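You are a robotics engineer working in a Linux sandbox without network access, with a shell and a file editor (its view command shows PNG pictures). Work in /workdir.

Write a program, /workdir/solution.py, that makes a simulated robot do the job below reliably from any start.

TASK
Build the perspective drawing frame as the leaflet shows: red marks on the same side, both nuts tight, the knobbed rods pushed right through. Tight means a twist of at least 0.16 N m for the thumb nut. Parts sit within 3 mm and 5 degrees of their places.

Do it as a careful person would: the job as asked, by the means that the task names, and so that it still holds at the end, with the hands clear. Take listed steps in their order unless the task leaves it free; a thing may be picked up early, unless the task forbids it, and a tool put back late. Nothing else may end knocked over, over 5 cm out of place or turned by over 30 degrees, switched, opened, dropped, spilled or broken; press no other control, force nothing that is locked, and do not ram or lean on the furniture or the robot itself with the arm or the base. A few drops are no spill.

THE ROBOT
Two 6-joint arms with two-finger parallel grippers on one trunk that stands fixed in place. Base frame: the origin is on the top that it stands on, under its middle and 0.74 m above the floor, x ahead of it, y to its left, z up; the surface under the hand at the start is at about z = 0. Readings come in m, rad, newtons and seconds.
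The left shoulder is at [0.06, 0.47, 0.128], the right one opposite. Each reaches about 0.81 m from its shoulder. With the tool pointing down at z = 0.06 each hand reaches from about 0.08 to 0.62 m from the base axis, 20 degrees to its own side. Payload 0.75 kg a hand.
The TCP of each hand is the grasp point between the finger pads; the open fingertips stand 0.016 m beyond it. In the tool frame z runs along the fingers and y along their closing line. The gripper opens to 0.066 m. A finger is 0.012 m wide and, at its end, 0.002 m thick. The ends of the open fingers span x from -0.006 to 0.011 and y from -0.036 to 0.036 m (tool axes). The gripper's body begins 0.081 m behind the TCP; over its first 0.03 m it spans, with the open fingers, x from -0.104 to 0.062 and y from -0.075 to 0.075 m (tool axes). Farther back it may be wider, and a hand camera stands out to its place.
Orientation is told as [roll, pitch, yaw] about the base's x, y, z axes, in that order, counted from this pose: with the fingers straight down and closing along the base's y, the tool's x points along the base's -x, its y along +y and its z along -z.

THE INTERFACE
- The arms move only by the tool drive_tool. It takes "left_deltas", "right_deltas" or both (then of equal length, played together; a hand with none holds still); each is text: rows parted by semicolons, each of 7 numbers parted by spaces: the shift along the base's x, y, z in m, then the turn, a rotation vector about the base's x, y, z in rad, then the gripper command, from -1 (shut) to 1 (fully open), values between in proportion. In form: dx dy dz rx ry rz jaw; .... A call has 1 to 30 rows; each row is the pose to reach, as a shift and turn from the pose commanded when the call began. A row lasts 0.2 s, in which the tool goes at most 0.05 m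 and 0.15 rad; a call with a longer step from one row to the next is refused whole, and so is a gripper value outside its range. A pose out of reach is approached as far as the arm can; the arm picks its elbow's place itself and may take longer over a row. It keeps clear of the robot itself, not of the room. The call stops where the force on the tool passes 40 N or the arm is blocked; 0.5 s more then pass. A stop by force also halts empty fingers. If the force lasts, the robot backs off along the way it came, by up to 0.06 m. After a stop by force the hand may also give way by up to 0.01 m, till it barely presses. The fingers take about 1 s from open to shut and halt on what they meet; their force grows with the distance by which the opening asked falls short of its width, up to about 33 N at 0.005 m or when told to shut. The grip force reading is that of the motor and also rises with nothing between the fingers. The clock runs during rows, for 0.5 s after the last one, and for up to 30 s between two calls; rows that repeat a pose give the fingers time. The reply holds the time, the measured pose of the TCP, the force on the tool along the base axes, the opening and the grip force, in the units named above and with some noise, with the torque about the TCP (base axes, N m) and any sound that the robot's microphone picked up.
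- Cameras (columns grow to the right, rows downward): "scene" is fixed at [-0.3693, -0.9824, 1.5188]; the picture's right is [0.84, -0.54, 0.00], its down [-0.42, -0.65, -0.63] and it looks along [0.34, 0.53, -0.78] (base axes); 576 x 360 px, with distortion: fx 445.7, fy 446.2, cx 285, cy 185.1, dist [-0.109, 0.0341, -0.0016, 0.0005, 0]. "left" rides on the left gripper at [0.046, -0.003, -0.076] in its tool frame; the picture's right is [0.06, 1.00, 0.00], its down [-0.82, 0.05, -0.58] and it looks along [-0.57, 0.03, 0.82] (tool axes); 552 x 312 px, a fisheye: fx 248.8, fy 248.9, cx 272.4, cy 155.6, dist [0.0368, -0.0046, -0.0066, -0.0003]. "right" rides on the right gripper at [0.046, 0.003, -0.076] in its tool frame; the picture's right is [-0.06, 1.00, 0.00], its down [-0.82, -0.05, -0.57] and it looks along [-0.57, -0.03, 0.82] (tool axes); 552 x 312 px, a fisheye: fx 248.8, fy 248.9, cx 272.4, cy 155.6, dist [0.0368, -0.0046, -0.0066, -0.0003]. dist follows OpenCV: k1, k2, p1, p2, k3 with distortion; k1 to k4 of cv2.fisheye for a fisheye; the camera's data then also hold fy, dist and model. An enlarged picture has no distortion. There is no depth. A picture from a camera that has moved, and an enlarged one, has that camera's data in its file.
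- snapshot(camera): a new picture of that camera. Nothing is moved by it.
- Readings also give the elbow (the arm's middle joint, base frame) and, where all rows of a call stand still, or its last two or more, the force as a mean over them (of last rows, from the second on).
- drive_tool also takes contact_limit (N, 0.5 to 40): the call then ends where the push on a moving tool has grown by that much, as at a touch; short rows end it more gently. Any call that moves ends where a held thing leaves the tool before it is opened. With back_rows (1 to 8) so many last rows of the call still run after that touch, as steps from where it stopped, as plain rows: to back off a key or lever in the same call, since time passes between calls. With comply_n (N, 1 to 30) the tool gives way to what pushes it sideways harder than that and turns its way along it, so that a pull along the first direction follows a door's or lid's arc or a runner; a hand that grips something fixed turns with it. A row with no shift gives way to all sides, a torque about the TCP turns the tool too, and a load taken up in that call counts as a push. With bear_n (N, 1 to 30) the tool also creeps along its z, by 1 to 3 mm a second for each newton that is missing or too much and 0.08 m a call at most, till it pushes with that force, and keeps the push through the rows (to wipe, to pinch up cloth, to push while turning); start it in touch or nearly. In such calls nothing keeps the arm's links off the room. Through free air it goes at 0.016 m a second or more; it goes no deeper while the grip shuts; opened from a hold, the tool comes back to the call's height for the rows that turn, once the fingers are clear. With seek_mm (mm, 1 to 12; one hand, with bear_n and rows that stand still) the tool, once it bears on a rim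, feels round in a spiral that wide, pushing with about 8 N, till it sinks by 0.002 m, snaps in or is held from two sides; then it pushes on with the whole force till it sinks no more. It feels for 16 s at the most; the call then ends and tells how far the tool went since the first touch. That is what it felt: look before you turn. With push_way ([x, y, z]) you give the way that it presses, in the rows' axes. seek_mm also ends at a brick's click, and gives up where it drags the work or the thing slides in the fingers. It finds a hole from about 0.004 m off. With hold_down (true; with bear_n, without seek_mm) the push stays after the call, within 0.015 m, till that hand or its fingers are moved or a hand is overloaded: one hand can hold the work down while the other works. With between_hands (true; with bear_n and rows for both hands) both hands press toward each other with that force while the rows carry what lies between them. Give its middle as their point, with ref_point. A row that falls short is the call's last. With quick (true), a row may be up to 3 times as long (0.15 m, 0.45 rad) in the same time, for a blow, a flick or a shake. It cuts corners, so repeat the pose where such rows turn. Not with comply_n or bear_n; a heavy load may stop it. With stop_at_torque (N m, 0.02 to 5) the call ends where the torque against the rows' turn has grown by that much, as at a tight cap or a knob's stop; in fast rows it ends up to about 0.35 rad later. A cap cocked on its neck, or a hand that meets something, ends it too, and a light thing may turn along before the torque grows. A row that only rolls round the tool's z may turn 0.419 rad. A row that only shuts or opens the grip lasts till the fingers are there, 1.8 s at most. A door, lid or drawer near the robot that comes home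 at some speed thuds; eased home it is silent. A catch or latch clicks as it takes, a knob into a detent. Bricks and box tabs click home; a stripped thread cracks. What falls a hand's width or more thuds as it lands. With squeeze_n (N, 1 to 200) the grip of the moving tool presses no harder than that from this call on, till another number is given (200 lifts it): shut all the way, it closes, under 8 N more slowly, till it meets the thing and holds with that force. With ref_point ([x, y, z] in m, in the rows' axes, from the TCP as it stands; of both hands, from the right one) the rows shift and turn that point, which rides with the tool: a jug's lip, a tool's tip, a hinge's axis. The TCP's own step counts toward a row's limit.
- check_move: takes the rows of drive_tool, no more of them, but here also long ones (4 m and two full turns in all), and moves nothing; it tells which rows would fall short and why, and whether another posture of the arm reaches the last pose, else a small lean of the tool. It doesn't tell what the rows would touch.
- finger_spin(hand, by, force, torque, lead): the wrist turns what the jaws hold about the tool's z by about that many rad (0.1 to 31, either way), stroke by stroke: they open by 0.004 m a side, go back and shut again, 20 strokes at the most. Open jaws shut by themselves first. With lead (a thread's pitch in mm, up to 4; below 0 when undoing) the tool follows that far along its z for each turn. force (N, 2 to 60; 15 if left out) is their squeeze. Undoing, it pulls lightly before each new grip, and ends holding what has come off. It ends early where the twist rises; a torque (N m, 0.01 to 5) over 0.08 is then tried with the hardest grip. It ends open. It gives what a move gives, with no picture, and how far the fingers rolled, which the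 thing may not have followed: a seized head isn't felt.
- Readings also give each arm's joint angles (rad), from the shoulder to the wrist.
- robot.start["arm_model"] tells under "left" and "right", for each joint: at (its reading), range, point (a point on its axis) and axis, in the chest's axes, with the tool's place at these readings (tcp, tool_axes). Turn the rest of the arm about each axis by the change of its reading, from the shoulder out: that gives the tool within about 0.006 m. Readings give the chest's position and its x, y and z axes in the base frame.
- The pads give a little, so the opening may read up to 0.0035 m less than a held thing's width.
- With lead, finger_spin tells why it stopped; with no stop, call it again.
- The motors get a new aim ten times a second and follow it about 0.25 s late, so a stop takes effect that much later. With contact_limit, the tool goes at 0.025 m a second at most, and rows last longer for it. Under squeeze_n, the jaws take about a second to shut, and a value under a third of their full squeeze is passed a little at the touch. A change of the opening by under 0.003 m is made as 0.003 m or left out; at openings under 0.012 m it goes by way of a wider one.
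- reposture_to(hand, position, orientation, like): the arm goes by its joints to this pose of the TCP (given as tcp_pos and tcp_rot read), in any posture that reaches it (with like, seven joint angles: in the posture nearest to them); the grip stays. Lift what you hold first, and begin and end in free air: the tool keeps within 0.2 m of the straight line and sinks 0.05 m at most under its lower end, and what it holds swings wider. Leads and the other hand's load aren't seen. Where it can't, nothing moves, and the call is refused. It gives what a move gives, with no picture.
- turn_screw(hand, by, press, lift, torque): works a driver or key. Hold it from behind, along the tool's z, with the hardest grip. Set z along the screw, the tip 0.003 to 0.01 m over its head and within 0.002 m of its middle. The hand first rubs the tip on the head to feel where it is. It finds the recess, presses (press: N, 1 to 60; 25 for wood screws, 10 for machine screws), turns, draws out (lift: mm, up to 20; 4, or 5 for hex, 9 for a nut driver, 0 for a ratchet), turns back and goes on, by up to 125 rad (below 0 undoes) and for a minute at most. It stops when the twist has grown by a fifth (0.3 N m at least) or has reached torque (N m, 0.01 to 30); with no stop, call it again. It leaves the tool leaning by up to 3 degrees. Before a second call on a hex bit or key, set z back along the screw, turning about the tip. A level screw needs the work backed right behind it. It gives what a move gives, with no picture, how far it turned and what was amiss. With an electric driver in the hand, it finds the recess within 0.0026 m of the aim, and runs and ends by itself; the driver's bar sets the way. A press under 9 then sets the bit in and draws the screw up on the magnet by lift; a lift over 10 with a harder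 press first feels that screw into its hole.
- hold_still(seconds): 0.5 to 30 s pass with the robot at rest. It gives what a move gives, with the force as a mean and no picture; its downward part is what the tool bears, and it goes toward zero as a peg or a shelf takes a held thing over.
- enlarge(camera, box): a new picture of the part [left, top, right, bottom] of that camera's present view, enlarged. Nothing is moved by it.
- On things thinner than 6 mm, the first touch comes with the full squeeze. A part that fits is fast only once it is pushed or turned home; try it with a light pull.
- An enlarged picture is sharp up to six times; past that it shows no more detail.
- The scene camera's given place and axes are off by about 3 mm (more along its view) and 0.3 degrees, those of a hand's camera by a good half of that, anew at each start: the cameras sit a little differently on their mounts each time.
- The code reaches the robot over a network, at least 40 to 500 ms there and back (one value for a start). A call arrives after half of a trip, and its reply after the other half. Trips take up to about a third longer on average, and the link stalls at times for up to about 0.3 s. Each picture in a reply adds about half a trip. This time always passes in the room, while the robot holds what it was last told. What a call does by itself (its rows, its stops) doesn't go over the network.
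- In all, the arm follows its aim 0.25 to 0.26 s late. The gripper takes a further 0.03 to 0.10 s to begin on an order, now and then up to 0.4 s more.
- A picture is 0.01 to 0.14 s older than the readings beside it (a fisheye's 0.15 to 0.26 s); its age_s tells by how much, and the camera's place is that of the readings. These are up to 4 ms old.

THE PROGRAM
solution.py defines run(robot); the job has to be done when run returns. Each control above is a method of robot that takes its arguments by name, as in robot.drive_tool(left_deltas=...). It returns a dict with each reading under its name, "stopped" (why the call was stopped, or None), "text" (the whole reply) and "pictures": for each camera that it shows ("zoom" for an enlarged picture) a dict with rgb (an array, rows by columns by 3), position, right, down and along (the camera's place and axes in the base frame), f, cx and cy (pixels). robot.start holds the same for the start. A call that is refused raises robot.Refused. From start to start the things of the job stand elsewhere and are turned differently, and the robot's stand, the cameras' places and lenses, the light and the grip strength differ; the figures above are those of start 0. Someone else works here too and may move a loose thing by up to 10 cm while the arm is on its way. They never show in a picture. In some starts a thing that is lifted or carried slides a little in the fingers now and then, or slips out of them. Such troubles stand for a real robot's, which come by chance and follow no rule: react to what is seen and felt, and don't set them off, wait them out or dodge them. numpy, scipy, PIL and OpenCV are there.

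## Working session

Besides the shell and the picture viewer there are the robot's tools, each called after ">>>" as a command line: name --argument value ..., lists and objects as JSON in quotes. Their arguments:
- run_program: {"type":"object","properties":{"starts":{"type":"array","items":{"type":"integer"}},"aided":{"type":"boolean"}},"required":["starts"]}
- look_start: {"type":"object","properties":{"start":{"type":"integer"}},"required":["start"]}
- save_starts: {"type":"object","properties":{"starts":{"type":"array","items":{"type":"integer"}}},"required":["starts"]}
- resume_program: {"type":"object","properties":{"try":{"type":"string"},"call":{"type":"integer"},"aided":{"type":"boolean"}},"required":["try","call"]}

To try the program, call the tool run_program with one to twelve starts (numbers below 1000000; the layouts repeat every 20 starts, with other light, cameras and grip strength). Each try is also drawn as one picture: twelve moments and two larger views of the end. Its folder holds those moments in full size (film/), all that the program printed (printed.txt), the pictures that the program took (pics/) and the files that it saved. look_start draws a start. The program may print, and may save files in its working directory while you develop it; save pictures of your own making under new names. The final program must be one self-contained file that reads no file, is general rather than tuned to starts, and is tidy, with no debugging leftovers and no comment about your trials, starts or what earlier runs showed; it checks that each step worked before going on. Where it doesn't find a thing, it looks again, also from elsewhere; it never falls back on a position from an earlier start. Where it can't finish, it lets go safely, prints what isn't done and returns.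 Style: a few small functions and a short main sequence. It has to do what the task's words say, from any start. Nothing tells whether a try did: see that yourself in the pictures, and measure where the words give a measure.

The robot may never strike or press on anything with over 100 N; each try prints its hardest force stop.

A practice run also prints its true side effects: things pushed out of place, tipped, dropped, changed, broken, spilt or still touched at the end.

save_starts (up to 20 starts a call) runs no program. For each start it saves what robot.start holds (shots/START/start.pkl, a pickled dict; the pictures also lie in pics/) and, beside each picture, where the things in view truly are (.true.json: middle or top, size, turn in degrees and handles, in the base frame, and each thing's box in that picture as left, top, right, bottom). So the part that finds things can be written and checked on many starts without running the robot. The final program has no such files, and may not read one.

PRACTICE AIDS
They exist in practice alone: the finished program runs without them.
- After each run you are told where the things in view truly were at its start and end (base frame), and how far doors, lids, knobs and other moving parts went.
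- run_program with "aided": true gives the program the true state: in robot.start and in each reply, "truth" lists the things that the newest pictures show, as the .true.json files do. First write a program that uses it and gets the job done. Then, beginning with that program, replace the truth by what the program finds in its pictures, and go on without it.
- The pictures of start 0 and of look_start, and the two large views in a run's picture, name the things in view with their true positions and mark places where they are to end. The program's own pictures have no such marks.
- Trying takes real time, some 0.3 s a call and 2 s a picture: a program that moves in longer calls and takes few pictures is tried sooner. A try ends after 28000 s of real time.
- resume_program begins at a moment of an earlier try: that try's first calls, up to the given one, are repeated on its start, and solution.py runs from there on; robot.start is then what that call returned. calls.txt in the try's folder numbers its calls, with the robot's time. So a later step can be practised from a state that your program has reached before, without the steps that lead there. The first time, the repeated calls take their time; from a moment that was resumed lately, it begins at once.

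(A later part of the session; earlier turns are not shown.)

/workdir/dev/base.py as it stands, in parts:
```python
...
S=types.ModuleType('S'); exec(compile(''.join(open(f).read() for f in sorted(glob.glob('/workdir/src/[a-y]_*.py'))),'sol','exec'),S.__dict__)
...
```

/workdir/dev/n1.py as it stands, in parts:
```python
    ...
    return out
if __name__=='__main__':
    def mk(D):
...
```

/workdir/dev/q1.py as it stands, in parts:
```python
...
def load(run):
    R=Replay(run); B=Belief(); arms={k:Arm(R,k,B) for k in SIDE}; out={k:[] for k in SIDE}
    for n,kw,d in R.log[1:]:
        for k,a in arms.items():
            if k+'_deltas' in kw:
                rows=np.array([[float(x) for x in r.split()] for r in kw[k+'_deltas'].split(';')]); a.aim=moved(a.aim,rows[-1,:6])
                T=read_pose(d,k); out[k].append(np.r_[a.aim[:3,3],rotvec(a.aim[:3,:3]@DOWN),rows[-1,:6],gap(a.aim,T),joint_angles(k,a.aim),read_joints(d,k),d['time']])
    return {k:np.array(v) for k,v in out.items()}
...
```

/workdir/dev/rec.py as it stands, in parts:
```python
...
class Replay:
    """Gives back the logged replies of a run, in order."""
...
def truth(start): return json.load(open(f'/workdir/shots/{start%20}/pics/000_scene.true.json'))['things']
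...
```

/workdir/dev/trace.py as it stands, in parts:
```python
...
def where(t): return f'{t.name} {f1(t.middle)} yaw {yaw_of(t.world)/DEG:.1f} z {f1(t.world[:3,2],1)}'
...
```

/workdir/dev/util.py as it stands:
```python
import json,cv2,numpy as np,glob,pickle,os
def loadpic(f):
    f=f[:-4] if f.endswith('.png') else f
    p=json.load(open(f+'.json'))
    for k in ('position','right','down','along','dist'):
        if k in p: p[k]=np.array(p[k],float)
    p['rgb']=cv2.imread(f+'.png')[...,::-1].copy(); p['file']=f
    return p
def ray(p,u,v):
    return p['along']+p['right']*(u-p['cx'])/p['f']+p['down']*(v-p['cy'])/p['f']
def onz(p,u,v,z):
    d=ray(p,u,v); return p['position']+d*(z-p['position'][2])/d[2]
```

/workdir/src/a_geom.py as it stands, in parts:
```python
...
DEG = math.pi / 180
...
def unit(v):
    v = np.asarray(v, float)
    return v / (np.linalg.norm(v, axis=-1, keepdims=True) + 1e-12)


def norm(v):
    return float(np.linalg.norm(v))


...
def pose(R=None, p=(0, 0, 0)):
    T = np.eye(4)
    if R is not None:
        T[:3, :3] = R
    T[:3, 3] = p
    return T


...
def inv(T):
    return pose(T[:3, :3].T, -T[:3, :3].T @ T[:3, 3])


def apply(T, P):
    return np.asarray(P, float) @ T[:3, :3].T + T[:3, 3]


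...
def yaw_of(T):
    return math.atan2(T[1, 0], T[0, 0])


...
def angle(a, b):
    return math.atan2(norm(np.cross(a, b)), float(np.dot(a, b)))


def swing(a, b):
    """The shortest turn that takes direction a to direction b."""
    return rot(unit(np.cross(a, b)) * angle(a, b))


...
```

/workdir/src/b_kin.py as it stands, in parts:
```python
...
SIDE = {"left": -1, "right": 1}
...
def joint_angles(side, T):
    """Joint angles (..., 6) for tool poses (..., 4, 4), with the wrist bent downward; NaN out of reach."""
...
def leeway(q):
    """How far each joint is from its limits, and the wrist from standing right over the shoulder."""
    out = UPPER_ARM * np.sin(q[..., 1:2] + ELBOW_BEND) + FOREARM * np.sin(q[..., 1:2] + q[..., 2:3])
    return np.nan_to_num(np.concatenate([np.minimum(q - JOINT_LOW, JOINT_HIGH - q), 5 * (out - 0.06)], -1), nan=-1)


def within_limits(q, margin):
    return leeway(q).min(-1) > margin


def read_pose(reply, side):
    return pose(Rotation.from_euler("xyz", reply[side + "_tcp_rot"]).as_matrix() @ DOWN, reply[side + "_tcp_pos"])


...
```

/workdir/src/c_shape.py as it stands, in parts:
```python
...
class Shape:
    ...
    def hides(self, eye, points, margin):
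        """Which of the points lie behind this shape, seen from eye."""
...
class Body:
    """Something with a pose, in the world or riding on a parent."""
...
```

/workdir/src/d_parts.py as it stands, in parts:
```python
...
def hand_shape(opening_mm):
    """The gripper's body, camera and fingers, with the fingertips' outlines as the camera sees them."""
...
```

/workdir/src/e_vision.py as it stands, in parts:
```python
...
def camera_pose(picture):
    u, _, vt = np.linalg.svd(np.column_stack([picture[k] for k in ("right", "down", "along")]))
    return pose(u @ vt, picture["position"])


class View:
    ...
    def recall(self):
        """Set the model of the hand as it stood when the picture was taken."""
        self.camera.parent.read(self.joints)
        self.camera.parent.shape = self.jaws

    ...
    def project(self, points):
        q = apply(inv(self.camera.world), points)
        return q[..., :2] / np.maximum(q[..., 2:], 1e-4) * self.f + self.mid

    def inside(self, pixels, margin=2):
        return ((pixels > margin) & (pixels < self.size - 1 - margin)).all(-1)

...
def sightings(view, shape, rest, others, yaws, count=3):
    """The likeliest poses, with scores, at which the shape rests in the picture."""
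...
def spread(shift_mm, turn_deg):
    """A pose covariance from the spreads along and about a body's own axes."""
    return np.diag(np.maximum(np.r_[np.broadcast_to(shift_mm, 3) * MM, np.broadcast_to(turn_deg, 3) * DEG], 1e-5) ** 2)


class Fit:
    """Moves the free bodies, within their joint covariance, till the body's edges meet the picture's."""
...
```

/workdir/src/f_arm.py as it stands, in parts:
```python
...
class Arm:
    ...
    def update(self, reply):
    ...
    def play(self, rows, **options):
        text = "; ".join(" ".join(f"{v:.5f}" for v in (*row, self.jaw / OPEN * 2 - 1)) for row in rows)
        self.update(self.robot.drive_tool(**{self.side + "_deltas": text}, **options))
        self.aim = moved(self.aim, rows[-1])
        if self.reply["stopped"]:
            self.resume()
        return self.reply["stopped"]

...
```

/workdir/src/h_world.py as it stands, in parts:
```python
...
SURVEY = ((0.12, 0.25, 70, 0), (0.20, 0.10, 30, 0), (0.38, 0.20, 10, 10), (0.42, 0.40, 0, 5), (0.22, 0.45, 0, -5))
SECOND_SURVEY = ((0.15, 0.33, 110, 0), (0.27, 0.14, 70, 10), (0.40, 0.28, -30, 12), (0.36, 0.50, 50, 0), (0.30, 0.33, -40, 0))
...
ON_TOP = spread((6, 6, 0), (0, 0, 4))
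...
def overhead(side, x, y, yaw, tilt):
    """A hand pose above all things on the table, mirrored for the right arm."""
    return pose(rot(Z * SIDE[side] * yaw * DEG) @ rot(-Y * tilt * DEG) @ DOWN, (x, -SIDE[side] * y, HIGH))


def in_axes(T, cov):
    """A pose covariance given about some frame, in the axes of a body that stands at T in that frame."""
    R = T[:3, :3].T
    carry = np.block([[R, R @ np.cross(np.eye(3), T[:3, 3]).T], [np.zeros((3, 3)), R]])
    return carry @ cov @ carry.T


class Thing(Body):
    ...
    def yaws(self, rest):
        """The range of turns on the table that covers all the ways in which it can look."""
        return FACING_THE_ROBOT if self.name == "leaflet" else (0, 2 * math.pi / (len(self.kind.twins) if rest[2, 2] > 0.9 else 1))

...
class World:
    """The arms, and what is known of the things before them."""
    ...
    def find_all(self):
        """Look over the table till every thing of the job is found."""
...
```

>>> run_program --starts '[230,231,232,233,234,235,236,237,238,239]' --aided true

```text
start 230: the program ran to its end; ended at 99 s after 50 calls; force stops 0; side effects: none; picture: runs/027_start230/film.png
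truly, at the start (base frame, m): weighted base board middle [0.252, 0.072, 0.019], turned 21.0 degrees; drilled upright middle [0.287, 0.389, 0.09], turned -120.0 degrees; drilled upright middle [0.255, 0.332, 0.09], turned -120.0 degrees; plain grid rod middle [0.23, 0.432, 0.085], turned -120.0 degrees; plain grid rod middle [0.203, 0.388, 0.085], turned -120.0 degrees; plain grid rod middle [0.181, 0.349, 0.085], turned -120.0 degrees; sight post middle [0.383, 0.476, 0.031], turned -2.0 degrees; peep sight middle [0.159, 0.307, 0.043], turned -120.0 degrees; knobbed grid rod middle [0.384, -0.234, 0.02], turned 165.0 degrees; knobbed grid rod middle [0.432, -0.247, 0.02], turned 165.0 degrees; head rail middle [0.163, -0.239, 0.008], turned 49.0 degrees; thumb nut middle [0.451, 0.078, 0.009], turned 93.0 degrees; thumb nut middle [0.504, -0.227, 0.009], turned -98.0 degrees; drilled stand middle [0.222, 0.345, 0.015], turned -120.0 degrees; notched rest middle [0.409, -0.238, 0.012], turned -105.0 degrees; leaflet middle [0.615, 0.1, 0.133], turned -91.0 degrees
truly, at the end (base frame, m): weighted base board middle [0.252, 0.072, 0.019], turned 21.0 degrees; drilled upright middle [0.287, 0.389, 0.09], turned -120.0 degrees; drilled upright middle [0.255, 0.332, 0.09], turned -120.0 degrees; plain grid rod middle [0.23, 0.432, 0.085], turned -120.0 degrees; plain grid rod middle [0.203, 0.388, 0.085], turned -120.0 degrees; plain grid rod middle [0.181, 0.349, 0.085], turned -120.0 degrees; sight post middle [0.383, 0.476, 0.031], turned -2.0 degrees; peep sight middle [0.159, 0.307, 0.043], turned -120.0 degrees; knobbed grid rod middle [0.384, -0.234, 0.02], turned 165.0 degrees; knobbed grid rod middle [0.432, -0.247, 0.02], turned 165.0 degrees; head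 rail middle [0.163, -0.239, 0.008], turned 49.0 degrees; thumb nut middle [0.451, 0.078, 0.009], turned 93.0 degrees; thumb nut middle [0.504, -0.227, 0.009], turned -98.0 degrees; drilled stand middle [0.222, 0.345, 0.015], turned -120.0 degrees; notched rest middle [0.409, -0.238, 0.012], turned -105.0 degrees

start 231: the program ran to its end; ended at 103 s after 51 calls; force stops 0; side effects: none; picture: runs/027_start231/film.png
truly, at the start (base frame, m): weighted base board middle [0.238, 0.032, 0.019], turned -104.0 degrees; drilled upright middle [0.316, 0.365, 0.09], turned -89.0 degrees; drilled upright middle [0.318, 0.3, 0.09], turned -89.0 degrees; plain grid rod middle [0.244, 0.366, 0.085], turned -89.0 degrees; plain grid rod middle [0.245, 0.321, 0.085], turned -89.0 degrees; plain grid rod middle [0.246, 0.276, 0.085], turned -89.0 degrees; sight post middle [0.245, 0.43, 0.031], turned 161.0 degrees; peep sight middle [0.249, 0.228, 0.043], turned -89.0 degrees; knobbed grid rod middle [0.339, -0.29, 0.02], turned -179.0 degrees; knobbed grid rod middle [0.389, -0.289, 0.02], turned -179.0 degrees; head rail middle [0.189, -0.325, 0.008], turned 104.0 degrees; thumb nut middle [0.418, -0.053, 0.009], turned 118.0 degrees; thumb nut middle [0.469, -0.167, 0.009], turned -167.0 degrees; notched rest middle [0.364, -0.286, 0.012], turned -88.0 degrees; drilled stand middle [0.283, 0.294, 0.015], turned -89.0 degrees; leaflet middle [0.56, 0.119, 0.133], turned -91.0 degrees
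truly, at the end (base frame, m): weighted base board middle [0.238, 0.032, 0.019], turned -104.0 degrees; drilled upright middle [0.316, 0.365, 0.09], turned -89.0 degrees; drilled upright middle [0.318, 0.3, 0.09], turned -89.0 degrees; plain grid rod middle [0.244, 0.366, 0.085], turned -89.0 degrees; plain grid rod middle [0.245, 0.321, 0.085], turned -89.0 degrees; plain grid rod middle [0.246, 0.276, 0.085], turned -89.0 degrees; sight post middle [0.245, 0.43, 0.031], turned 161.0 degrees; peep sight middle [0.249, 0.228, 0.043], turned -89.0 degrees; knobbed grid rod middle [0.339, -0.29, 0.02], turned -179.0 degrees; knobbed grid rod middle [0.389, -0.289, 0.02], turned -179.0 degrees; head rail middle [0.189, -0.325, 0.008], turned 104.0 degrees; thumb nut middle [0.418, -0.053, 0.009], turned 118.0 degrees; thumb nut middle [0.469, -0.167, 0.009], turned -167.0 degrees; notched rest middle [0.364, -0.286, 0.012], turned -88.0 degrees; drilled stand middle [0.283, 0.294, 0.015], turned -89.0 degrees

start 232: the program ran to its end; ended at 110 s after 50 calls; force stops 0; side effects: none; picture: runs/027_start232/film.png
truly, at the start (base frame, m): weighted base board middle [0.331, -0.044, 0.019], turned -5.0 degrees; drilled upright middle [0.242, 0.326, 0.09], turned -59.0 degrees; drilled upright middle [0.276, 0.271, 0.09], turned -59.0 degrees; plain grid rod middle [0.179, 0.291, 0.085], turned -59.0 degrees; plain grid rod middle [0.202, 0.253, 0.085], turned -59.0 degrees; plain grid rod middle [0.225, 0.215, 0.085], turned -59.0 degrees; sight post middle [0.422, 0.343, 0.031], turned 24.0 degrees; peep sight middle [0.252, 0.175, 0.043], turned -59.0 degrees; knobbed grid rod middle [0.366, -0.337, 0.02], turned -168.0 degrees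; knobbed grid rod middle [0.415, -0.326, 0.02], turned -168.0 degrees; head rail middle [0.089, -0.267, 0.008], turned -66.0 degrees; thumb nut middle [0.483, -0.22, 0.009], turned 176.0 degrees; thumb nut middle [0.494, -0.324, 0.009], turned -108.0 degrees; drilled stand middle [0.248, 0.248, 0.015], turned -59.0 degrees; notched rest middle [0.39, -0.328, 0.012], turned -78.0 degrees; leaflet middle [0.631, -0.023, 0.133], turned -93.0 degrees
truly, at the end (base frame, m): weighted base board middle [0.331, -0.044, 0.019], turned -5.0 degrees; drilled upright middle [0.242, 0.326, 0.09], turned -59.0 degrees; drilled upright middle [0.276, 0.271, 0.09], turned -59.0 degrees; plain grid rod middle [0.179, 0.291, 0.085], turned -59.0 degrees; plain grid rod middle [0.202, 0.253, 0.085], turned -59.0 degrees; plain grid rod middle [0.225, 0.215, 0.085], turned -59.0 degrees; sight post middle [0.422, 0.343, 0.031], turned 24.0 degrees; peep sight middle [0.252, 0.175, 0.043], turned -59.0 degrees; knobbed grid rod middle [0.366, -0.337, 0.02], turned -168.0 degrees; knobbed grid rod middle [0.415, -0.326, 0.02], turned -168.0 degrees; head rail middle [0.089, -0.267, 0.008], turned -66.0 degrees; thumb nut middle [0.483, -0.22, 0.009], turned 176.0 degrees; notched rest middle [0.39, -0.328, 0.012], turned -78.0 degrees; drilled stand middle [0.248, 0.248, 0.015], turned -59.0 degrees

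start 233: the program ran to its end; ended at 104 s after 51 calls; force stops 0; side effects: none; picture: runs/027_start233/film.png
truly, at the start (base frame, m): weighted base board middle [0.27, 0.011, 0.019], turned 172.0 degrees; drilled upright middle [0.336, 0.346, 0.09], turned -108.0 degrees; drilled upright middle [0.316, 0.284, 0.09], turned -108.0 degrees; plain grid rod middle [0.268, 0.371, 0.085], turned -108.0 degrees; plain grid rod middle [0.254, 0.328, 0.085], turned -108.0 degrees; plain grid rod middle [0.241, 0.285, 0.085], turned -108.0 degrees; sight post middle [0.402, 0.378, 0.031], turned 137.0 degrees; peep sight middle [0.228, 0.238, 0.043], turned -108.0 degrees; knobbed grid rod middle [0.292, -0.264, 0.02], turned 178.0 degrees; knobbed grid rod middle [0.342, -0.265, 0.02], turned 178.0 degrees; head rail middle [0.122, -0.273, 0.008], turned 22.0 degrees; thumb nut middle [0.381, -0.138, 0.009], turned -91.0 degrees; thumb nut middle [0.436, -0.232, 0.009], turned 177.0 degrees; drilled stand middle [0.281, 0.29, 0.015], turned -108.0 degrees; leaflet middle [0.555, 0.032, 0.133], turned -83.0 degrees; notched rest middle [0.317, -0.262, 0.012], turned -92.0 degrees
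truly, at the end (base frame, m): weighted base board middle [0.27, 0.011, 0.019], turned 172.0 degrees; drilled upright middle [0.336, 0.346, 0.09], turned -108.0 degrees; drilled upright middle [0.316, 0.284, 0.09], turned -108.0 degrees; plain grid rod middle [0.268, 0.371, 0.085], turned -108.0 degrees; plain grid rod middle [0.254, 0.328, 0.085], turned -108.0 degrees; plain grid rod middle [0.241, 0.285, 0.085], turned -108.0 degrees; sight post middle [0.402, 0.378, 0.031], turned 137.0 degrees; peep sight middle [0.228, 0.238, 0.043], turned -108.0 degrees; knobbed grid rod middle [0.292, -0.264, 0.02], turned 178.0 degrees; knobbed grid rod middle [0.342, -0.265, 0.02], turned 178.0 degrees; head rail middle [0.122, -0.273, 0.008], turned 22.0 degrees; thumb nut middle [0.381, -0.138, 0.009], turned -91.0 degrees; thumb nut middle [0.436, -0.232, 0.009], turned 177.0 degrees; notched rest middle [0.317, -0.262, 0.012], turned -92.0 degrees; drilled stand middle [0.281, 0.29, 0.015], turned -108.0 degrees

start 234: the program ran to its end; ended at 130 s after 51 calls; force stops 0; side effects: none; picture: runs/027_start234/film.png
truly, at the start (base frame, m): weighted base board middle [0.189, 0.087, 0.019], turned -94.0 degrees; drilled upright middle [0.47, 0.31, 0.09], turned -96.0 degrees; drilled upright middle [0.462, 0.246, 0.09], turned -96.0 degrees; plain grid rod middle [0.398, 0.321, 0.085], turned -96.0 degrees; plain grid rod middle [0.393, 0.277, 0.085], turned -96.0 degrees; plain grid rod middle [0.388, 0.232, 0.085], turned -96.0 degrees; sight post middle [0.42, 0.384, 0.031], turned -177.0 degrees; peep sight middle [0.385, 0.184, 0.043], turned -96.0 degrees; knobbed grid rod middle [0.369, -0.232, 0.02], turned 166.0 degrees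; knobbed grid rod middle [0.418, -0.244, 0.02], turned 166.0 degrees; head rail middle [0.228, -0.236, 0.008], turned 116.0 degrees; thumb nut middle [0.469, 0.046, 0.009], turned -76.0 degrees; thumb nut middle [0.517, -0.167, 0.009], turned 119.0 degrees; drilled stand middle [0.427, 0.245, 0.015], turned -96.0 degrees; notched rest middle [0.394, -0.235, 0.012], turned -104.0 degrees; leaflet middle [0.618, 0.11, 0.133], turned -92.0 degrees
truly, at the end (base frame, m): weighted base board middle [0.189, 0.087, 0.019], turned -94.0 degrees; drilled upright middle [0.47, 0.31, 0.09], turned -96.0 degrees; drilled upright middle [0.462, 0.246, 0.09], turned -96.0 degrees; plain grid rod middle [0.398, 0.321, 0.085], turned -96.0 degrees; plain grid rod middle [0.393, 0.277, 0.085], turned -96.0 degrees; plain grid rod middle [0.388, 0.232, 0.085], turned -96.0 degrees; sight post middle [0.42, 0.384, 0.031], turned -177.0 degrees; peep sight middle [0.385, 0.184, 0.043], turned -96.0 degrees; knobbed grid rod middle [0.369, -0.232, 0.02], turned 166.0 degrees; knobbed grid rod middle [0.418, -0.244, 0.02], turned 166.0 degrees; head rail middle [0.228, -0.236, 0.008], turned 116.0 degrees; thumb nut middle [0.469, 0.046, 0.009], turned -76.0 degrees; thumb nut middle [0.517, -0.167, 0.009], turned 119.0 degrees; notched rest middle [0.394, -0.235, 0.012], turned -104.0 degrees; drilled stand middle [0.427, 0.245, 0.015], turned -96.0 degrees

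start 235: the program ran to its end; ended at 114 s after 51 calls; force stops 0; side effects: none; picture: runs/027_start235/film.png
truly, at the start (base frame, m): weighted base board middle [0.205, 0.03, 0.019], turned -90.0 degrees; drilled upright middle [0.318, 0.339, 0.09], turned -127.0 degrees; drilled upright middle [0.279, 0.287, 0.09], turned -127.0 degrees; plain grid rod middle [0.263, 0.385, 0.085], turned -127.0 degrees; plain grid rod middle [0.236, 0.349, 0.085], turned -127.0 degrees; plain grid rod middle [0.208, 0.313, 0.085], turned -127.0 degrees; sight post middle [0.349, 0.417, 0.008], turned -29.0 degrees; peep sight middle [0.181, 0.273, 0.043], turned -127.0 degrees; knobbed grid rod middle [0.18, -0.216, 0.02], turned 157.0 degrees; knobbed grid rod middle [0.227, -0.235, 0.02], turned 157.0 degrees; head rail middle [0.036, -0.248, 0.008], turned 61.0 degrees; thumb nut middle [0.343, 0.005, 0.009], turned 93.0 degrees; thumb nut middle [0.342, -0.225, 0.009], turned 147.0 degrees; leaflet middle [0.489, 0.044, 0.133], turned -90.0 degrees; notched rest middle [0.205, -0.223, 0.012], turned -112.0 degrees; drilled stand middle [0.248, 0.304, 0.015], turned -127.0 degrees
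truly, at the end (base frame, m): weighted base board middle [0.205, 0.03, 0.019], turned -90.0 degrees; drilled upright middle [0.318, 0.339, 0.09], turned -127.0 degrees; drilled upright middle [0.279, 0.287, 0.09], turned -127.0 degrees; plain grid rod middle [0.263, 0.385, 0.085], turned -127.0 degrees; plain grid rod middle [0.236, 0.349, 0.085], turned -127.0 degrees; plain grid rod middle [0.208, 0.313, 0.085], turned -127.0 degrees; sight post middle [0.349, 0.417, 0.008], turned -29.0 degrees; peep sight middle [0.181, 0.273, 0.043], turned -127.0 degrees; knobbed grid rod middle [0.18, -0.216, 0.02], turned 157.0 degrees; knobbed grid rod middle [0.227, -0.235, 0.02], turned 157.0 degrees; head rail middle [0.036, -0.248, 0.008], turned 61.0 degrees; thumb nut middle [0.343, 0.005, 0.009], turned 93.0 degrees; thumb nut middle [0.342, -0.225, 0.009], turned 147.0 degrees; drilled stand middle [0.248, 0.304, 0.015], turned -127.0 degrees; notched rest middle [0.205, -0.223, 0.012], turned -112.0 degrees

start 236: the program ran to its end; ended at 104 s after 50 calls; force stops 0; side effects: none; picture: runs/027_start236/film.png
truly, at the start (base frame, m): weighted base board middle [0.171, 0.011, 0.019], turned 92.0 degrees; drilled upright middle [0.417, 0.386, 0.09], turned -119.0 degrees; drilled upright middle [0.386, 0.329, 0.09], turned -119.0 degrees; plain grid rod middle [0.356, 0.423, 0.085], turned -119.0 degrees; plain grid rod middle [0.334, 0.384, 0.085], turned -119.0 degrees; plain grid rod middle [0.312, 0.344, 0.085], turned -119.0 degrees; sight post middle [0.197, 0.223, 0.031], turned 33.0 degrees; peep sight middle [0.291, 0.301, 0.043], turned -119.0 degrees; knobbed grid rod middle [0.3, -0.251, 0.02], turned 177.0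 degrees; knobbed grid rod middle [0.35, -0.253, 0.02], turned 177.0 degrees; head rail middle [0.067, -0.259, 0.008], turned -98.0 degrees; thumb nut middle [0.328, -0.053, 0.009], turned 129.0 degrees; thumb nut middle [0.494, -0.196, 0.009], turned -100.0 degrees; notched rest middle [0.325, -0.249, 0.012], turned -93.0 degrees; drilled stand middle [0.353, 0.341, 0.015], turned -119.0 degrees; leaflet middle [0.58, 0.065, 0.133], turned -86.0 degrees
truly, at the end (base frame, m): weighted base board middle [0.171, 0.011, 0.019], turned 92.0 degrees; drilled upright middle [0.417, 0.386, 0.09], turned -119.0 degrees; drilled upright middle [0.386, 0.329, 0.09], turned -119.0 degrees; plain grid rod middle [0.356, 0.423, 0.085], turned -119.0 degrees; plain grid rod middle [0.334, 0.384, 0.085], turned -119.0 degrees; plain grid rod middle [0.312, 0.344, 0.085], turned -119.0 degrees; sight post middle [0.197, 0.223, 0.031], turned 33.0 degrees; peep sight middle [0.291, 0.301, 0.043], turned -119.0 degrees; knobbed grid rod middle [0.3, -0.251, 0.02], turned 177.0 degrees; knobbed grid rod middle [0.35, -0.253, 0.02], turned 177.0 degrees; head rail middle [0.067, -0.259, 0.008], turned -98.0 degrees; thumb nut middle [0.328, -0.053, 0.009], turned 129.0 degrees; thumb nut middle [0.494, -0.196, 0.009], turned -100.0 degrees; notched rest middle [0.325, -0.249, 0.012], turned -93.0 degrees; drilled stand middle [0.353, 0.341, 0.015], turned -119.0 degrees

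start 237: the program ran to its end; ended at 118 s after 51 calls; force stops 0; side effects: none; picture: runs/027_start237/film.png
truly, at the start (base frame, m): weighted base board middle [0.357, -0.127, 0.019], turned -82.0 degrees; drilled upright middle [0.417, 0.246, 0.09], turned -88.0 degrees; drilled upright middle [0.419, 0.181, 0.09], turned -88.0 degrees; plain grid rod middle [0.344, 0.247, 0.085], turned -88.0 degrees; plain grid rod middle [0.346, 0.202, 0.085], turned -88.0 degrees; plain grid rod middle [0.347, 0.157, 0.085], turned -88.0 degrees; sight post middle [0.238, 0.137, 0.031], turned 110.0 degrees; peep sight middle [0.351, 0.109, 0.043], turned -88.0 degrees; knobbed grid rod middle [0.302, -0.395, 0.02], turned 167.0 degrees; knobbed grid rod middle [0.351, -0.406, 0.02], turned 167.0 degrees; head rail middle [0.12, -0.185, 0.008], turned 135.0 degrees; thumb nut middle [0.579, -0.403, 0.009], turned 21.0 degrees; thumb nut middle [0.506, -0.466, 0.009], turned 51.0 degrees; notched rest middle [0.327, -0.398, 0.012], turned -102.0 degrees; leaflet middle [0.615, -0.082, 0.133], turned -83.0 degrees
truly, at the end (base frame, m): weighted base board middle [0.357, -0.127, 0.019], turned -82.0 degrees; drilled upright middle [0.417, 0.246, 0.09], turned -88.0 degrees; drilled upright middle [0.419, 0.181, 0.09], turned -88.0 degrees; plain grid rod middle [0.344, 0.247, 0.085], turned -88.0 degrees; plain grid rod middle [0.346, 0.202, 0.085], turned -88.0 degrees; plain grid rod middle [0.347, 0.157, 0.085], turned -88.0 degrees; sight post middle [0.238, 0.137, 0.031], turned 110.0 degrees; peep sight middle [0.351, 0.109, 0.043], turned -88.0 degrees; knobbed grid rod middle [0.302, -0.395, 0.02], turned 167.0 degrees;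 knobbed grid rod middle [0.351, -0.406, 0.02], turned 167.0 degrees; head rail middle [0.12, -0.185, 0.008], turned 135.0 degrees; thumb nut middle [0.579, -0.403, 0.009], turned 21.0 degrees; thumb nut middle [0.506, -0.466, 0.009], turned 51.0 degrees; notched rest middle [0.327, -0.398, 0.012], turned -102.0 degrees; drilled stand middle [0.384, 0.175, 0.015], turned -88.0 degrees; leaflet middle [0.615, -0.082, 0.133], turned -83.0 degrees

start 238: the program ran to its end; ended at 102 s after 50 calls; force stops 0; side effects: none; picture: runs/027_start238/film.png
truly, at the start (base frame, m): weighted base board middle [0.287, 0.029, 0.019], turned 103.0 degrees; drilled upright middle [0.407, 0.395, 0.09], turned -93.0 degrees; drilled upright middle [0.404, 0.331, 0.09], turned -93.0 degrees; plain grid rod middle [0.335, 0.402, 0.085], turned -93.0 degrees; plain grid rod middle [0.333, 0.357, 0.085], turned -93.0 degrees; plain grid rod middle [0.331, 0.312, 0.085], turned -93.0 degrees; sight post middle [0.511, -0.02, 0.031], turned 89.0 degrees; peep sight middle [0.331, 0.264, 0.043], turned -93.0 degrees; knobbed grid rod middle [0.344, -0.255, 0.02], turned -179.0 degrees; knobbed grid rod middle [0.394, -0.254, 0.02], turned -179.0 degrees; head rail middle [0.194, -0.277, 0.008], turned -121.0 degrees; thumb nut middle [0.459, -0.235, 0.009], turned 69.0 degrees; thumb nut middle [0.515, -0.261, 0.009], turned -139.0 degrees; notched rest middle [0.369, -0.252, 0.012], turned -88.0 degrees; drilled stand middle [0.369, 0.327, 0.015], turned -93.0 degrees; leaflet middle [0.652, 0.067, 0.133], turned -90.0 degrees
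truly, at the end (base frame, m): weighted base board middle [0.287, 0.029, 0.019], turned 103.0 degrees; drilled upright middle [0.407, 0.395, 0.09], turned -93.0 degrees; drilled upright middle [0.404, 0.331, 0.09], turned -93.0 degrees; plain grid rod middle [0.335, 0.402, 0.085], turned -93.0 degrees; plain grid rod middle [0.333, 0.357, 0.085], turned -93.0 degrees; plain grid rod middle [0.331, 0.312, 0.085], turned -93.0 degrees; sight post middle [0.511, -0.02, 0.031], turned 89.0 degrees; peep sight middle [0.331, 0.264, 0.043], turned -93.0 degrees; knobbed grid rod middle [0.344, -0.255, 0.02], turned -179.0 degrees; knobbed grid rod middle [0.394, -0.254, 0.02], turned -179.0 degrees; head rail middle [0.194, -0.277, 0.008], turned -121.0 degrees; thumb nut middle [0.459, -0.235, 0.009], turned 69.0 degrees; thumb nut middle [0.515, -0.261, 0.009], turned -139.0 degrees; notched rest middle [0.369, -0.252, 0.012], turned -88.0 degrees; drilled stand middle [0.369, 0.327, 0.015], turned -93.0 degrees

start 239: the program ran to its end; ended at 118 s after 50 calls; force stops 0; side effects: none; picture: runs/027_start239/film.png
truly, at the start (base frame, m): weighted base board middle [0.384, -0.003, 0.019], turned -173.0 degrees; drilled upright middle [0.411, 0.327, 0.09], turned -85.0 degrees; drilled upright middle [0.416, 0.262, 0.09], turned -85.0 degrees; plain grid rod middle [0.339, 0.324, 0.085], turned -85.0 degrees; plain grid rod middle [0.342, 0.279, 0.085], turned -85.0 degrees; plain grid rod middle [0.346, 0.234, 0.085], turned -85.0 degrees; sight post middle [0.36, 0.414, 0.011], turned 66.0 degrees; peep sight middle [0.352, 0.187, 0.043], turned -85.0 degrees; knobbed grid rod middle [0.414, -0.329, 0.02], turned -178.0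 degrees; knobbed grid rod middle [0.464, -0.326, 0.02], turned -178.0 degrees; head rail middle [0.285, -0.263, 0.008], turned 76.0 degrees; thumb nut middle [0.49, -0.154, 0.009], turned -156.0 degrees; thumb nut middle [0.521, -0.327, 0.009], turned -156.0 degrees; drilled stand middle [0.381, 0.254, 0.015], turned -85.0 degrees; notched rest middle [0.439, -0.324, 0.012], turned -87.0 degrees; leaflet middle [0.645, -0.018, 0.133], turned -91.0 degrees
truly, at the end (base frame, m): weighted base board middle [0.384, -0.003, 0.019], turned -173.0 degrees; drilled upright middle [0.411, 0.327, 0.09], turned -85.0 degrees; drilled upright middle [0.416, 0.262, 0.09], turned -85.0 degrees; plain grid rod middle [0.339, 0.324, 0.085], turned -85.0 degrees; plain grid rod middle [0.342, 0.279, 0.085], turned -85.0 degrees; plain grid rod middle [0.346, 0.234, 0.085], turned -85.0 degrees; sight post middle [0.36, 0.414, 0.011], turned 66.0 degrees; peep sight middle [0.352, 0.187, 0.043], turned -85.0 degrees; knobbed grid rod middle [0.414, -0.329, 0.02], turned -178.0 degrees; knobbed grid rod middle [0.464, -0.326, 0.02], turned -178.0 degrees; head rail middle [0.285, -0.263, 0.008], turned 76.0 degrees; thumb nut middle [0.49, -0.154, 0.009], turned -156.0 degrees; thumb nut middle [0.521, -0.327, 0.009], turned -156.0 degrees; notched rest middle [0.439, -0.324, 0.012], turned -87.0 degrees; drilled stand middle [0.381, 0.254, 0.015], turned -85.0 degrees
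```

```bash
cd /workdir; cat > dev/sb.py <<'E'
"""search benchmark: sb.py starts..."""
from rec import *
def bench(st):
    run=glob.glob(f'/workdir/runs/02[67]_start{st}')[0].split('/')[-1]
    R=Replay(run); W=S.World(R); t0=time.process_time(); msg=''
    def travel(arm,T):
        while R.k+1<len(R.log) and R.log[R.k+1][0]=='drive_tool': R.k+=1; [a.update(R.log[R.k][2]) for a in W.arms]
    W.travel=travel; W.park=lambda a:None
    for a in W.arms: a.rise=lambda h:None
    try: W.find_all()
    except BaseException as e: msg=repr(e)
    out=[]; T=truth(st)
    for t in W.things:
        if t.parent: continue
        key={'rail':'rail','post':'post','nut':'nut','board':'board','stand':'stand','rest':'rest','leaflet':'leaflet'}[t.name]
        c=(t.shape.skin.min(0)+t.shape.skin.max(0))/2; c=apply(t.world,c)
        tr=min((x for x in T if key in x['name']),key=lambda x:norm(np.array(x['centre'][:2])-c[:2]))
        dy=(yaw_of(t.world)/DEG-tr['yaw']+180)%360-180
        if t.name in('post',): dy=(dy+90)%180-90
        e=norm(np.array(tr['centre'])[:2]-c[:2])*1e3
        out.append(f"{t.name[:3]} {e:.0f}"+('' if t.name=='nut' else f"/{dy:.0f}")+(f" z{(c[2]-tr['centre'][2])*1e3:.0f}" if t.name=='post' else '')+('!!' if e>(25 if t.name=='leaflet' else 9) or (t.name not in('nut','post') and abs(dy)>6) else ''))
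    print(st,f'calls {R.k} cpu {time.process_time()-t0:.0f}',' | '.join(out),msg,flush=True)
    return W
if __name__=='__main__':
    for st in sys.argv[1:]: bench(int(st))
E
cd dev; export OMP_NUM_THREADS=1; (python3 sb.py $(seq 220 229) > /tmp/a1 2>&1 & python3 sb.py $(seq 230 239) > /tmp/a2 2>&1; wait); cat /tmp/a1 /tmp/a2
```

```text
220 calls 26 cpu 26 boa 3/-0 | sta 5/-1 | res 5/-1 | rai 2/-1 | lea 8/-1 | nut 6 | nut 6 | pos 7/-1 z-1 
221 calls 26 cpu 22 boa 6/-0 | sta 4/0 | res 9/0 | rai 6/0 | lea 4/-1 | nut 7 | nut 7 | pos 5/0 z-1 
222 calls 26 cpu 25 boa 3/0 | sta 1/-0 | res 4/0 | rai 3/0 | lea 4/-0 | nut 3 | nut 3 | pos 4/9 z-1 
223 calls 27 cpu 25 boa 1/0 | sta 2/0 | res 2/-0 | rai 3/1 | lea 3/-0 | nut 3 | nut 3 | pos 2/1 z-1 
224 calls 27 cpu 27 boa 3/-0 | sta 4/-0 | res 3/1 | rai 2/-0 | lea 3/0 | nut 2 | nut 1 | pos 2/-0 z-1 
225 calls 26 cpu 27 boa 4/1 | sta 5/1 | res 5/1 | rai 5/1 | lea 10/0 | nut 7 | nut 6 | pos 3/1 z-1 
226 calls 26 cpu 27 boa 1/-0 | sta 1/-0 | res 2/0 | rai 2/0 | lea 2/-0 | nut 0 | nut 0 | pos 1/-0 z-1 
227 calls 27 cpu 25 boa 3/0 | sta 6/1 | res 3/0 | rai 1/0 | lea 6/0 | nut 5 | nut 5 | pos 5/-1 z-0 
228 calls 26 cpu 23 boa 3/-0 | sta 3/0 | res 3/0 | rai 4/0 | lea 5/1 | nut 2 | nut 2 | pos 4/1 z-0 
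229 calls 26 cpu 25 boa 8/-1 | sta 12/-1!! | res 5/-0 | rai 5/-0 | lea 13/-1 | nut 7 | nut 7 | pos 11/-0 z-1!! 
230 calls 26 cpu 26 boa 3/-0 | sta 5/-0 | res 4/-0 | rai 2/-1 | lea 7/-1 | nut 4 | nut 6 | pos 7/-1 z-1 
231 calls 27 cpu 26 boa 2/0 | sta 4/0 | res 0/0 | rai 2/0 | lea 2/0 | nut 2 | nut 2 | pos 2/-0 z-1 
232 calls 26 cpu 26 boa 1/-1 | sta 2/-0 | res 4/0 | rai 1/-0 | lea 3/0 | nut 3 | nut 3 | pos 2/-0 z-1 
233 calls 27 cpu 26 boa 4/1 | sta 7/1 | res 5/1 | rai 2/0 | lea 8/1 | nut 5 | nut 5 | pos 8/1 z-1 
234 calls 27 cpu 27 boa 7/-1 | sta 11/-1!! | res 4/-0 | rai 3/-1 | lea 13/-1 | nut 10!! | nut 8 | pos 15/-0 z-1!! 
235 calls 27 cpu 26 boa 3/0 | sta 5/1 | res 1/0 | rai 0/0 | lea 5/-0 | nut 3 | nut 3 | pos 6/1 z0 
236 calls 26 cpu 28 boa 10/-1!! | sta 15/-1!! | res 6/-0 | rai 4/-1 | lea 15/-1 | nut 9!! | nut 9!! | pos 14/-1 z-1!! 
237 calls 27 cpu 24 boa 2/-1 | sta 3/0 | res 4/-0 | rai 5/0 | lea 3/0 | nut 4 | nut 4 | pos 3/-0 z-0 
238 calls 50 cpu 52 boa 4/1 | sta 8/1 | res 4/0 | rai 2/1 | lea 7/1 | nut 5 | nut 5 | pos 611/-88 z-23!! 
239 calls 26 cpu 26 boa 9/1 | sta 7/1 | res 13/1!! | rai 12/1!! | lea 15/1 | nut 12!! | nut 16!! | pos 9/37 z-0 
```

```bash
cd /workdir/dev; cat > sb2.py <<'E'
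from sb import *
st,name=int(sys.argv[1]),sys.argv[2]
os_=S.World.search
def search(self,thing,views,rests):
    if thing.name==name:
        t=[t for t in truth(st) if name in t['name']][int(sys.argv[3]) if len(sys.argv)>3 else 0]; c=np.array(t['centre']); crops=[]
        for k,v in enumerate(views):
            v.recall(); px=v.project(c)
            if v.inside(px,0):
                out=[]
                for rest in rests:
                    for sc,T in S.sightings(v,thing.shape,rest,self.things+[v.camera.parent],thing.yaws(rest)):
                        m=S.Body('m',thing.shape,T); f=S.Fit(v,m,[m],in_axes(pose(T[:3,:3]),ON_TOP)+spread(1,0.5),self.things+[v.camera.parent]).search()
                        out.append((sc,f'{sc:.2f}/{norm(T[:2,3]-c[:2])*1e3:.0f}mm/{f.share:.2f}x{f.seen:.0f}'))
                print(k,px,'mm/px %.2f'%(norm(v.eye-c)/v.f*1e3),[o[1] for o in sorted(out)[::-1][:4]])
                crops.append(cv2.resize(cv2.getRectSubPix(np.ascontiguousarray(v.rgb[...,::-1]),(130,130),tuple(map(float,px))),None,fx=2,fy=2))
        while len(crops)%4: crops.append(crops[0]*0)
        cv2.imwrite('/workdir/v/a.png',np.vstack([np.hstack(crops[i:i+4]) for i in range(0,len(crops),4)]))
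    return os_(self,thing,views,rests)
S.World.search=search
bench(st)
E
python3 sb2.py 238 post
```

```text
2 [191.83 192.71] mm/px 1.84 ['0.60/590mm/0.28x26', '0.60/361mm/0.27x27', '0.59/320mm/0.40x23', '0.57/374mm/0.35x24']
3 [ 59.47 410.32] mm/px 1.25 ['0.43/445mm/0.35x40', '0.43/418mm/0.29x30', '0.42/381mm/0.34x33', '0.39/407mm/0.26x38']
8 [321.24 180.85] mm/px 1.85 ['0.59/527mm/0.32x19', '0.58/507mm/0.70x13', '0.56/578mm/0.24x27', '0.54/546mm/0.66x18']
9 [422.18 396.23] mm/px 1.19 ['0.48/309mm/0.28x31', '0.48/345mm/0.26x40', '0.47/363mm/0.29x40', '0.42/273mm/0.15x36']
2 [191.83 192.72] mm/px 1.84 ['0.60/591mm/0.30x26', '0.60/321mm/0.36x23', '0.59/361mm/0.24x27', '0.57/373mm/0.35x24']
3 [ 59.45 410.35] mm/px 1.25 ['0.43/418mm/0.28x30', '0.43/448mm/0.17x41', '0.41/387mm/0.28x44', '0.40/382mm/0.35x32']
8 [321.22 180.86] mm/px 1.85 ['0.58/543mm/0.47x17', '0.56/518mm/0.52x17', '0.56/578mm/0.24x27', '0.56/496mm/0.64x13']
9 [422.15 396.27] mm/px 1.19 ['0.48/309mm/0.28x31', '0.48/348mm/0.24x40', '0.46/365mm/0.31x40', '0.42/271mm/0.15x36']
13 [386.17 491.64] mm/px 1.34 ['0.44/85mm/0.52x34', '0.44/119mm/0.42x41', '0.44/10mm/0.74x26', '0.40/88mm/0.34x34']
14 [312.81 278.64] mm/px 3.66 ['0.66/432mm/0.43x45', '0.65/452mm/0.45x47', '0.63/440mm/0.47x45', '0.62/597mm/0.39x10']
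19 [133.78 443.54] mm/px 1.29 ['0.42/137mm/0.40x54', '0.41/93mm/0.48x60', '0.36/296mm/0.56x27', '0.34/117mm/0.51x52']
20 [223.6  260.84] mm/px 3.54 ['0.68/591mm/0.26x9', '0.61/680mm/0.42x9', '0.59/661mm/0.28x7', '0.59/598mm/0.26x9']
238 calls 50 cpu 87 boa 4/1 | sta 8/1 | res 4/0 | rai 2/1 | lea 7/1 | nut 5 | nut 5 | pos 611/-88 z-23!! 
```

View /workdir/v/a.png

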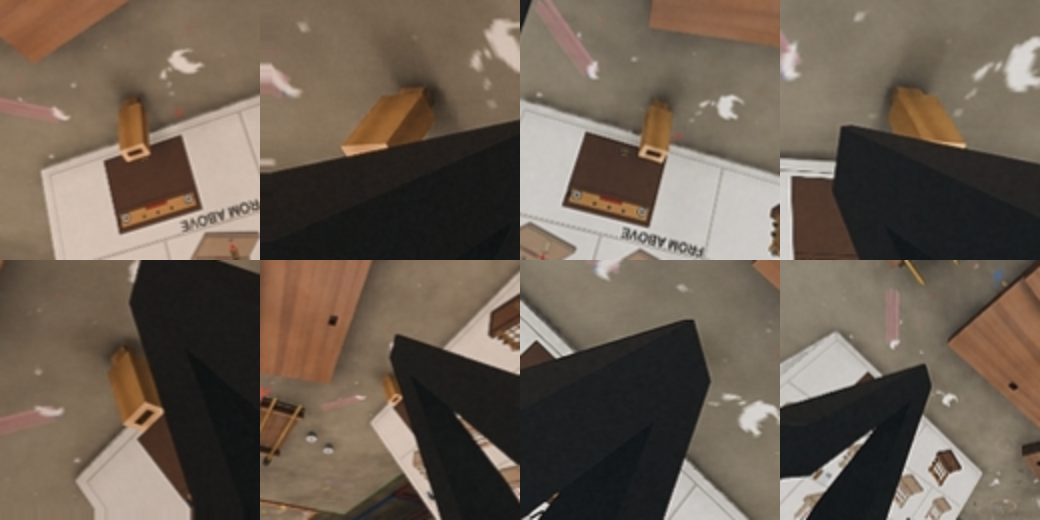

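```bash
cd /workdir/dev; cat > cover.py <<'E'
from base import *
import pickle
st=pickle.load(open('/workdir/shots/0/start.pkl','rb'))
def cover(stations,extra):
    G=np.mgrid[0.0:0.66:0.02,-0.58:0.58:0.02].reshape(2,-1).T; best=np.full(len(G),9.0); cnt=np.zeros(len(G),int)
    for side in SIDE:
        mount=inv(read_pose(st,side))@camera_pose(st['pictures'][side])
        for k,s in enumerate(stations):
            H=overhead(side,*s); C=H@mount; assert within_limits(joint_angles(side,H),0.05),(s,leeway(joint_angles(side,H)))
            for pt,half in [(apply(H,0.3*Z),0.6)]+[(np.array(p)*(1,-SIDE[side],1),h) for kk,p,h in extra if kk==k]:
                ray=unit(apply(inv(C),pt)); V=C@pose(swing(Z,ray)); ok=np.ones(len(G),bool)
                u,v=unit(ray[:2])*angle(ray,Z)*249+(272,155)
                if not(half*249<u<552-half*249 and 4<v<308): print('clipped',k,pt,u,v)
                for z in (0,0.06):
                    P=np.c_[G,np.full(len(G),z)]; q=apply(inv(V),P); ok&=(np.abs(q[:,:2]/q[:,2:]).max(1)<math.tan(half)*0.92)&(q[:,2]>0)
                    ok&=~hand_shape(66).hides(apply(inv(H),C[:3,3]),apply(inv(H),P),0.003)
                res=q[:,2]*math.tan(half)/276*1e3; best=np.where(ok,np.minimum(best,res),best); cnt+=ok&(res<1.3)
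    for row in cnt.reshape(33,-1)[::-1]: print(''.join('.' if c==0 else str(min(c,9)) for c in row[::-1]))
if __name__=='__main__':
    cover(SURVEY,[]); print()
    cover(SURVEY,[(1,(0.5,0.03,0),0.4)]); print()
    cover(SECOND_SURVEY,[(1,(0.5,0.03,0),0.4)])
E
python3 cover.py
```

```text
.111111111111121111111111111.111111111111122111111111111..
..11111111111111111111111111.11111111111111111111111111...
..1111111111111111111111111...1111111111111111111111111...
...11111111111111111111111.....111111111111.1111111111....
...1111111111..11111111111.....111111111111.1111111111....
...1111112111.11111111111.......11111111111.1112111111....
...1111112222.11222111111.......11111122211.2222111111...1
111111111222222222111111.........1111112222222221111111111
111111111222222222111111.........1111112222222221111111111
1111111112222222221111111112221111111112222222221111111111
1111111112222222221111111111211111111112222222221111111111
1111111112222222221111221111211112211112222222221111111111
1111111112222222221111222211211222211112222222221111111111
2222222223332222221111222222.22222211112222223332222222222
2222222223322222331111222223232222211113322222332222222221
222222222332222233211122233323332221112342222233222222222.
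122222222232223443221223333222333322122344322232222222221.
122222222222333443222232333222333232222344333222222222221.
122222222233333543222333233222332333222345433332222222221.
2222222223443344322233332232223223333222344334433222222221
1111111222222233213333332212221223333331233222222211111111
1111122222222333222222222111211122222222233322222222111111
1111222222222333222222222122221122222222233322222222211111
1111222222222333222222233322222333222222233322222222211111
1111122222223333222222233322222333222222233332222222111111
1111122222223333222222223332223332222222233332222222111111
1111112222233333222222222332223322222222233333222221111111
1111112222223333222222222333233322222222233332222221111111
1111111222222233222222222233233222222222233222222211111111
1111111222222222222221111122222111112222222222222211111111
1111111222222222112221111112221111112221122222222211111111
1111111122222222111122111111211111122111122222222111111111
111111..11111111111111111111211111111111111111111..1111111

.1111111111111322222222333332333332222222232111111111111..
..11111111111112222222233333233333222222221111111111111...
..11111111111112222222233332223333222222221111111111111...
...1111111111111222222233322222333222222211.1111111111....
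...1111111111..1122222233322222333222222111.1111111111....
...1111112111.11112222233222222233222221111.1112111111....
...1111112222.11223222233222222233222232211.2222111111...1
1111111112222222221222232222222223322212222222221111111111
1111111112222222221122332222222223322112222222221111111111
1111111112222222221122333334443333322112222222221111111111
1111111112222222221112333333433333321112222222221111111111
1111111112222222221111443333433334411112222222221111111111
1111111112222222221111344433433444311112222222221111111111
2222222223332222221111344444244444311112222223332222222222
2222222223322222331111334445454443311113322222332222222221
222222222332222233211133355545553331112342222233222222222.
122222222232223443221224445444544422122344322232222222221.
122222222222333443222232345444543232222344333222222222221.
122222222233333543222333233444332333222345433332222222221.
2222222223443344322233332232223223333222344334433222222221
1111111222222233213333332212221223333331233222222211111111
1111122222222333222222222111211122222222233322222222111111
1111222222222333222222222122221122222222233322222222211111
1111222222222333222222233322222333222222233322222222211111
1111122222223333222222233322222333222222233332222222111111
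1111122222223333222222223332223332222222233332222222111111
1111112222233333222222222332223322222222233333222221111111
1111112222223333222222222333233322222222233332222221111111
1111111222222233222222222233233222222222233222222211111111
1111111222222222222221111122222111112222222222222211111111
1111111222222222112221111112221111112221122222222211111111
1111111122222222111122111111211111122111122222222111111111
111111..11111111111111111111211111111111111111111..1111111

.....111111111........1...........1........111111111......
....1111111111.....1.111.........111.1.....11111111111....
..111111111111....112111.........111211....111111111111...
.11111211111111..1113211.........1123111..11111111211111..
.11111221111111.11123221.........12232111.1111111221111111
1.1112222111111111223322.........2233221111111112222111.11
11..122223211111112333221.......122333211111112322221..111
11..1222333111111223334312.....2134333221111113332221..111
111111233332111122233443122...2213443322211112333321111111
1111112333332111222444434222.22243444422221122333331111111
1111133333332212225444444222422244444452221223333333111111
1122333333333232333544454244444245444533323233333333322111
1123333333333334333334455444444455443333343333333333333111
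1223333333333333333343455444444455434333333333333333332211
2222344443323333333334433444444433443333333332234444322221
1112244443334433333334433334443333443333333443334444222111
1111134444333444444323443333233334432344444433344443111111
1111233444433444444223343222222234332244444433444433211111
1111223344443344432233333222222233333223444334444333211111
1111333334444344332233332222222223333223344344443333311111
1123333333443323322333322222222222333322332334433333332111
1123333333233223322222111111211111122222332233233333332111
1113333332222223333332211111211111223333332222223333331111
1112333322222222333222211112221111222233322222222333321111
112223322222222233222221111222111122222332222222223322211.
.1222122222222222222221111222221111222222222222222212221..
..22111122222222122222111122222111122222122222222211122...
.11111111222222111222211111...11111222211122222211111111..
.111111111222211112222.............222211112222111111111..
.11111111112211111111...............11111111221111111111..
111111111111111111111...............111111111111111111111.
..11111111111...11111...............11111...11111111111...
....111111111....111.................111....111111111.....
```

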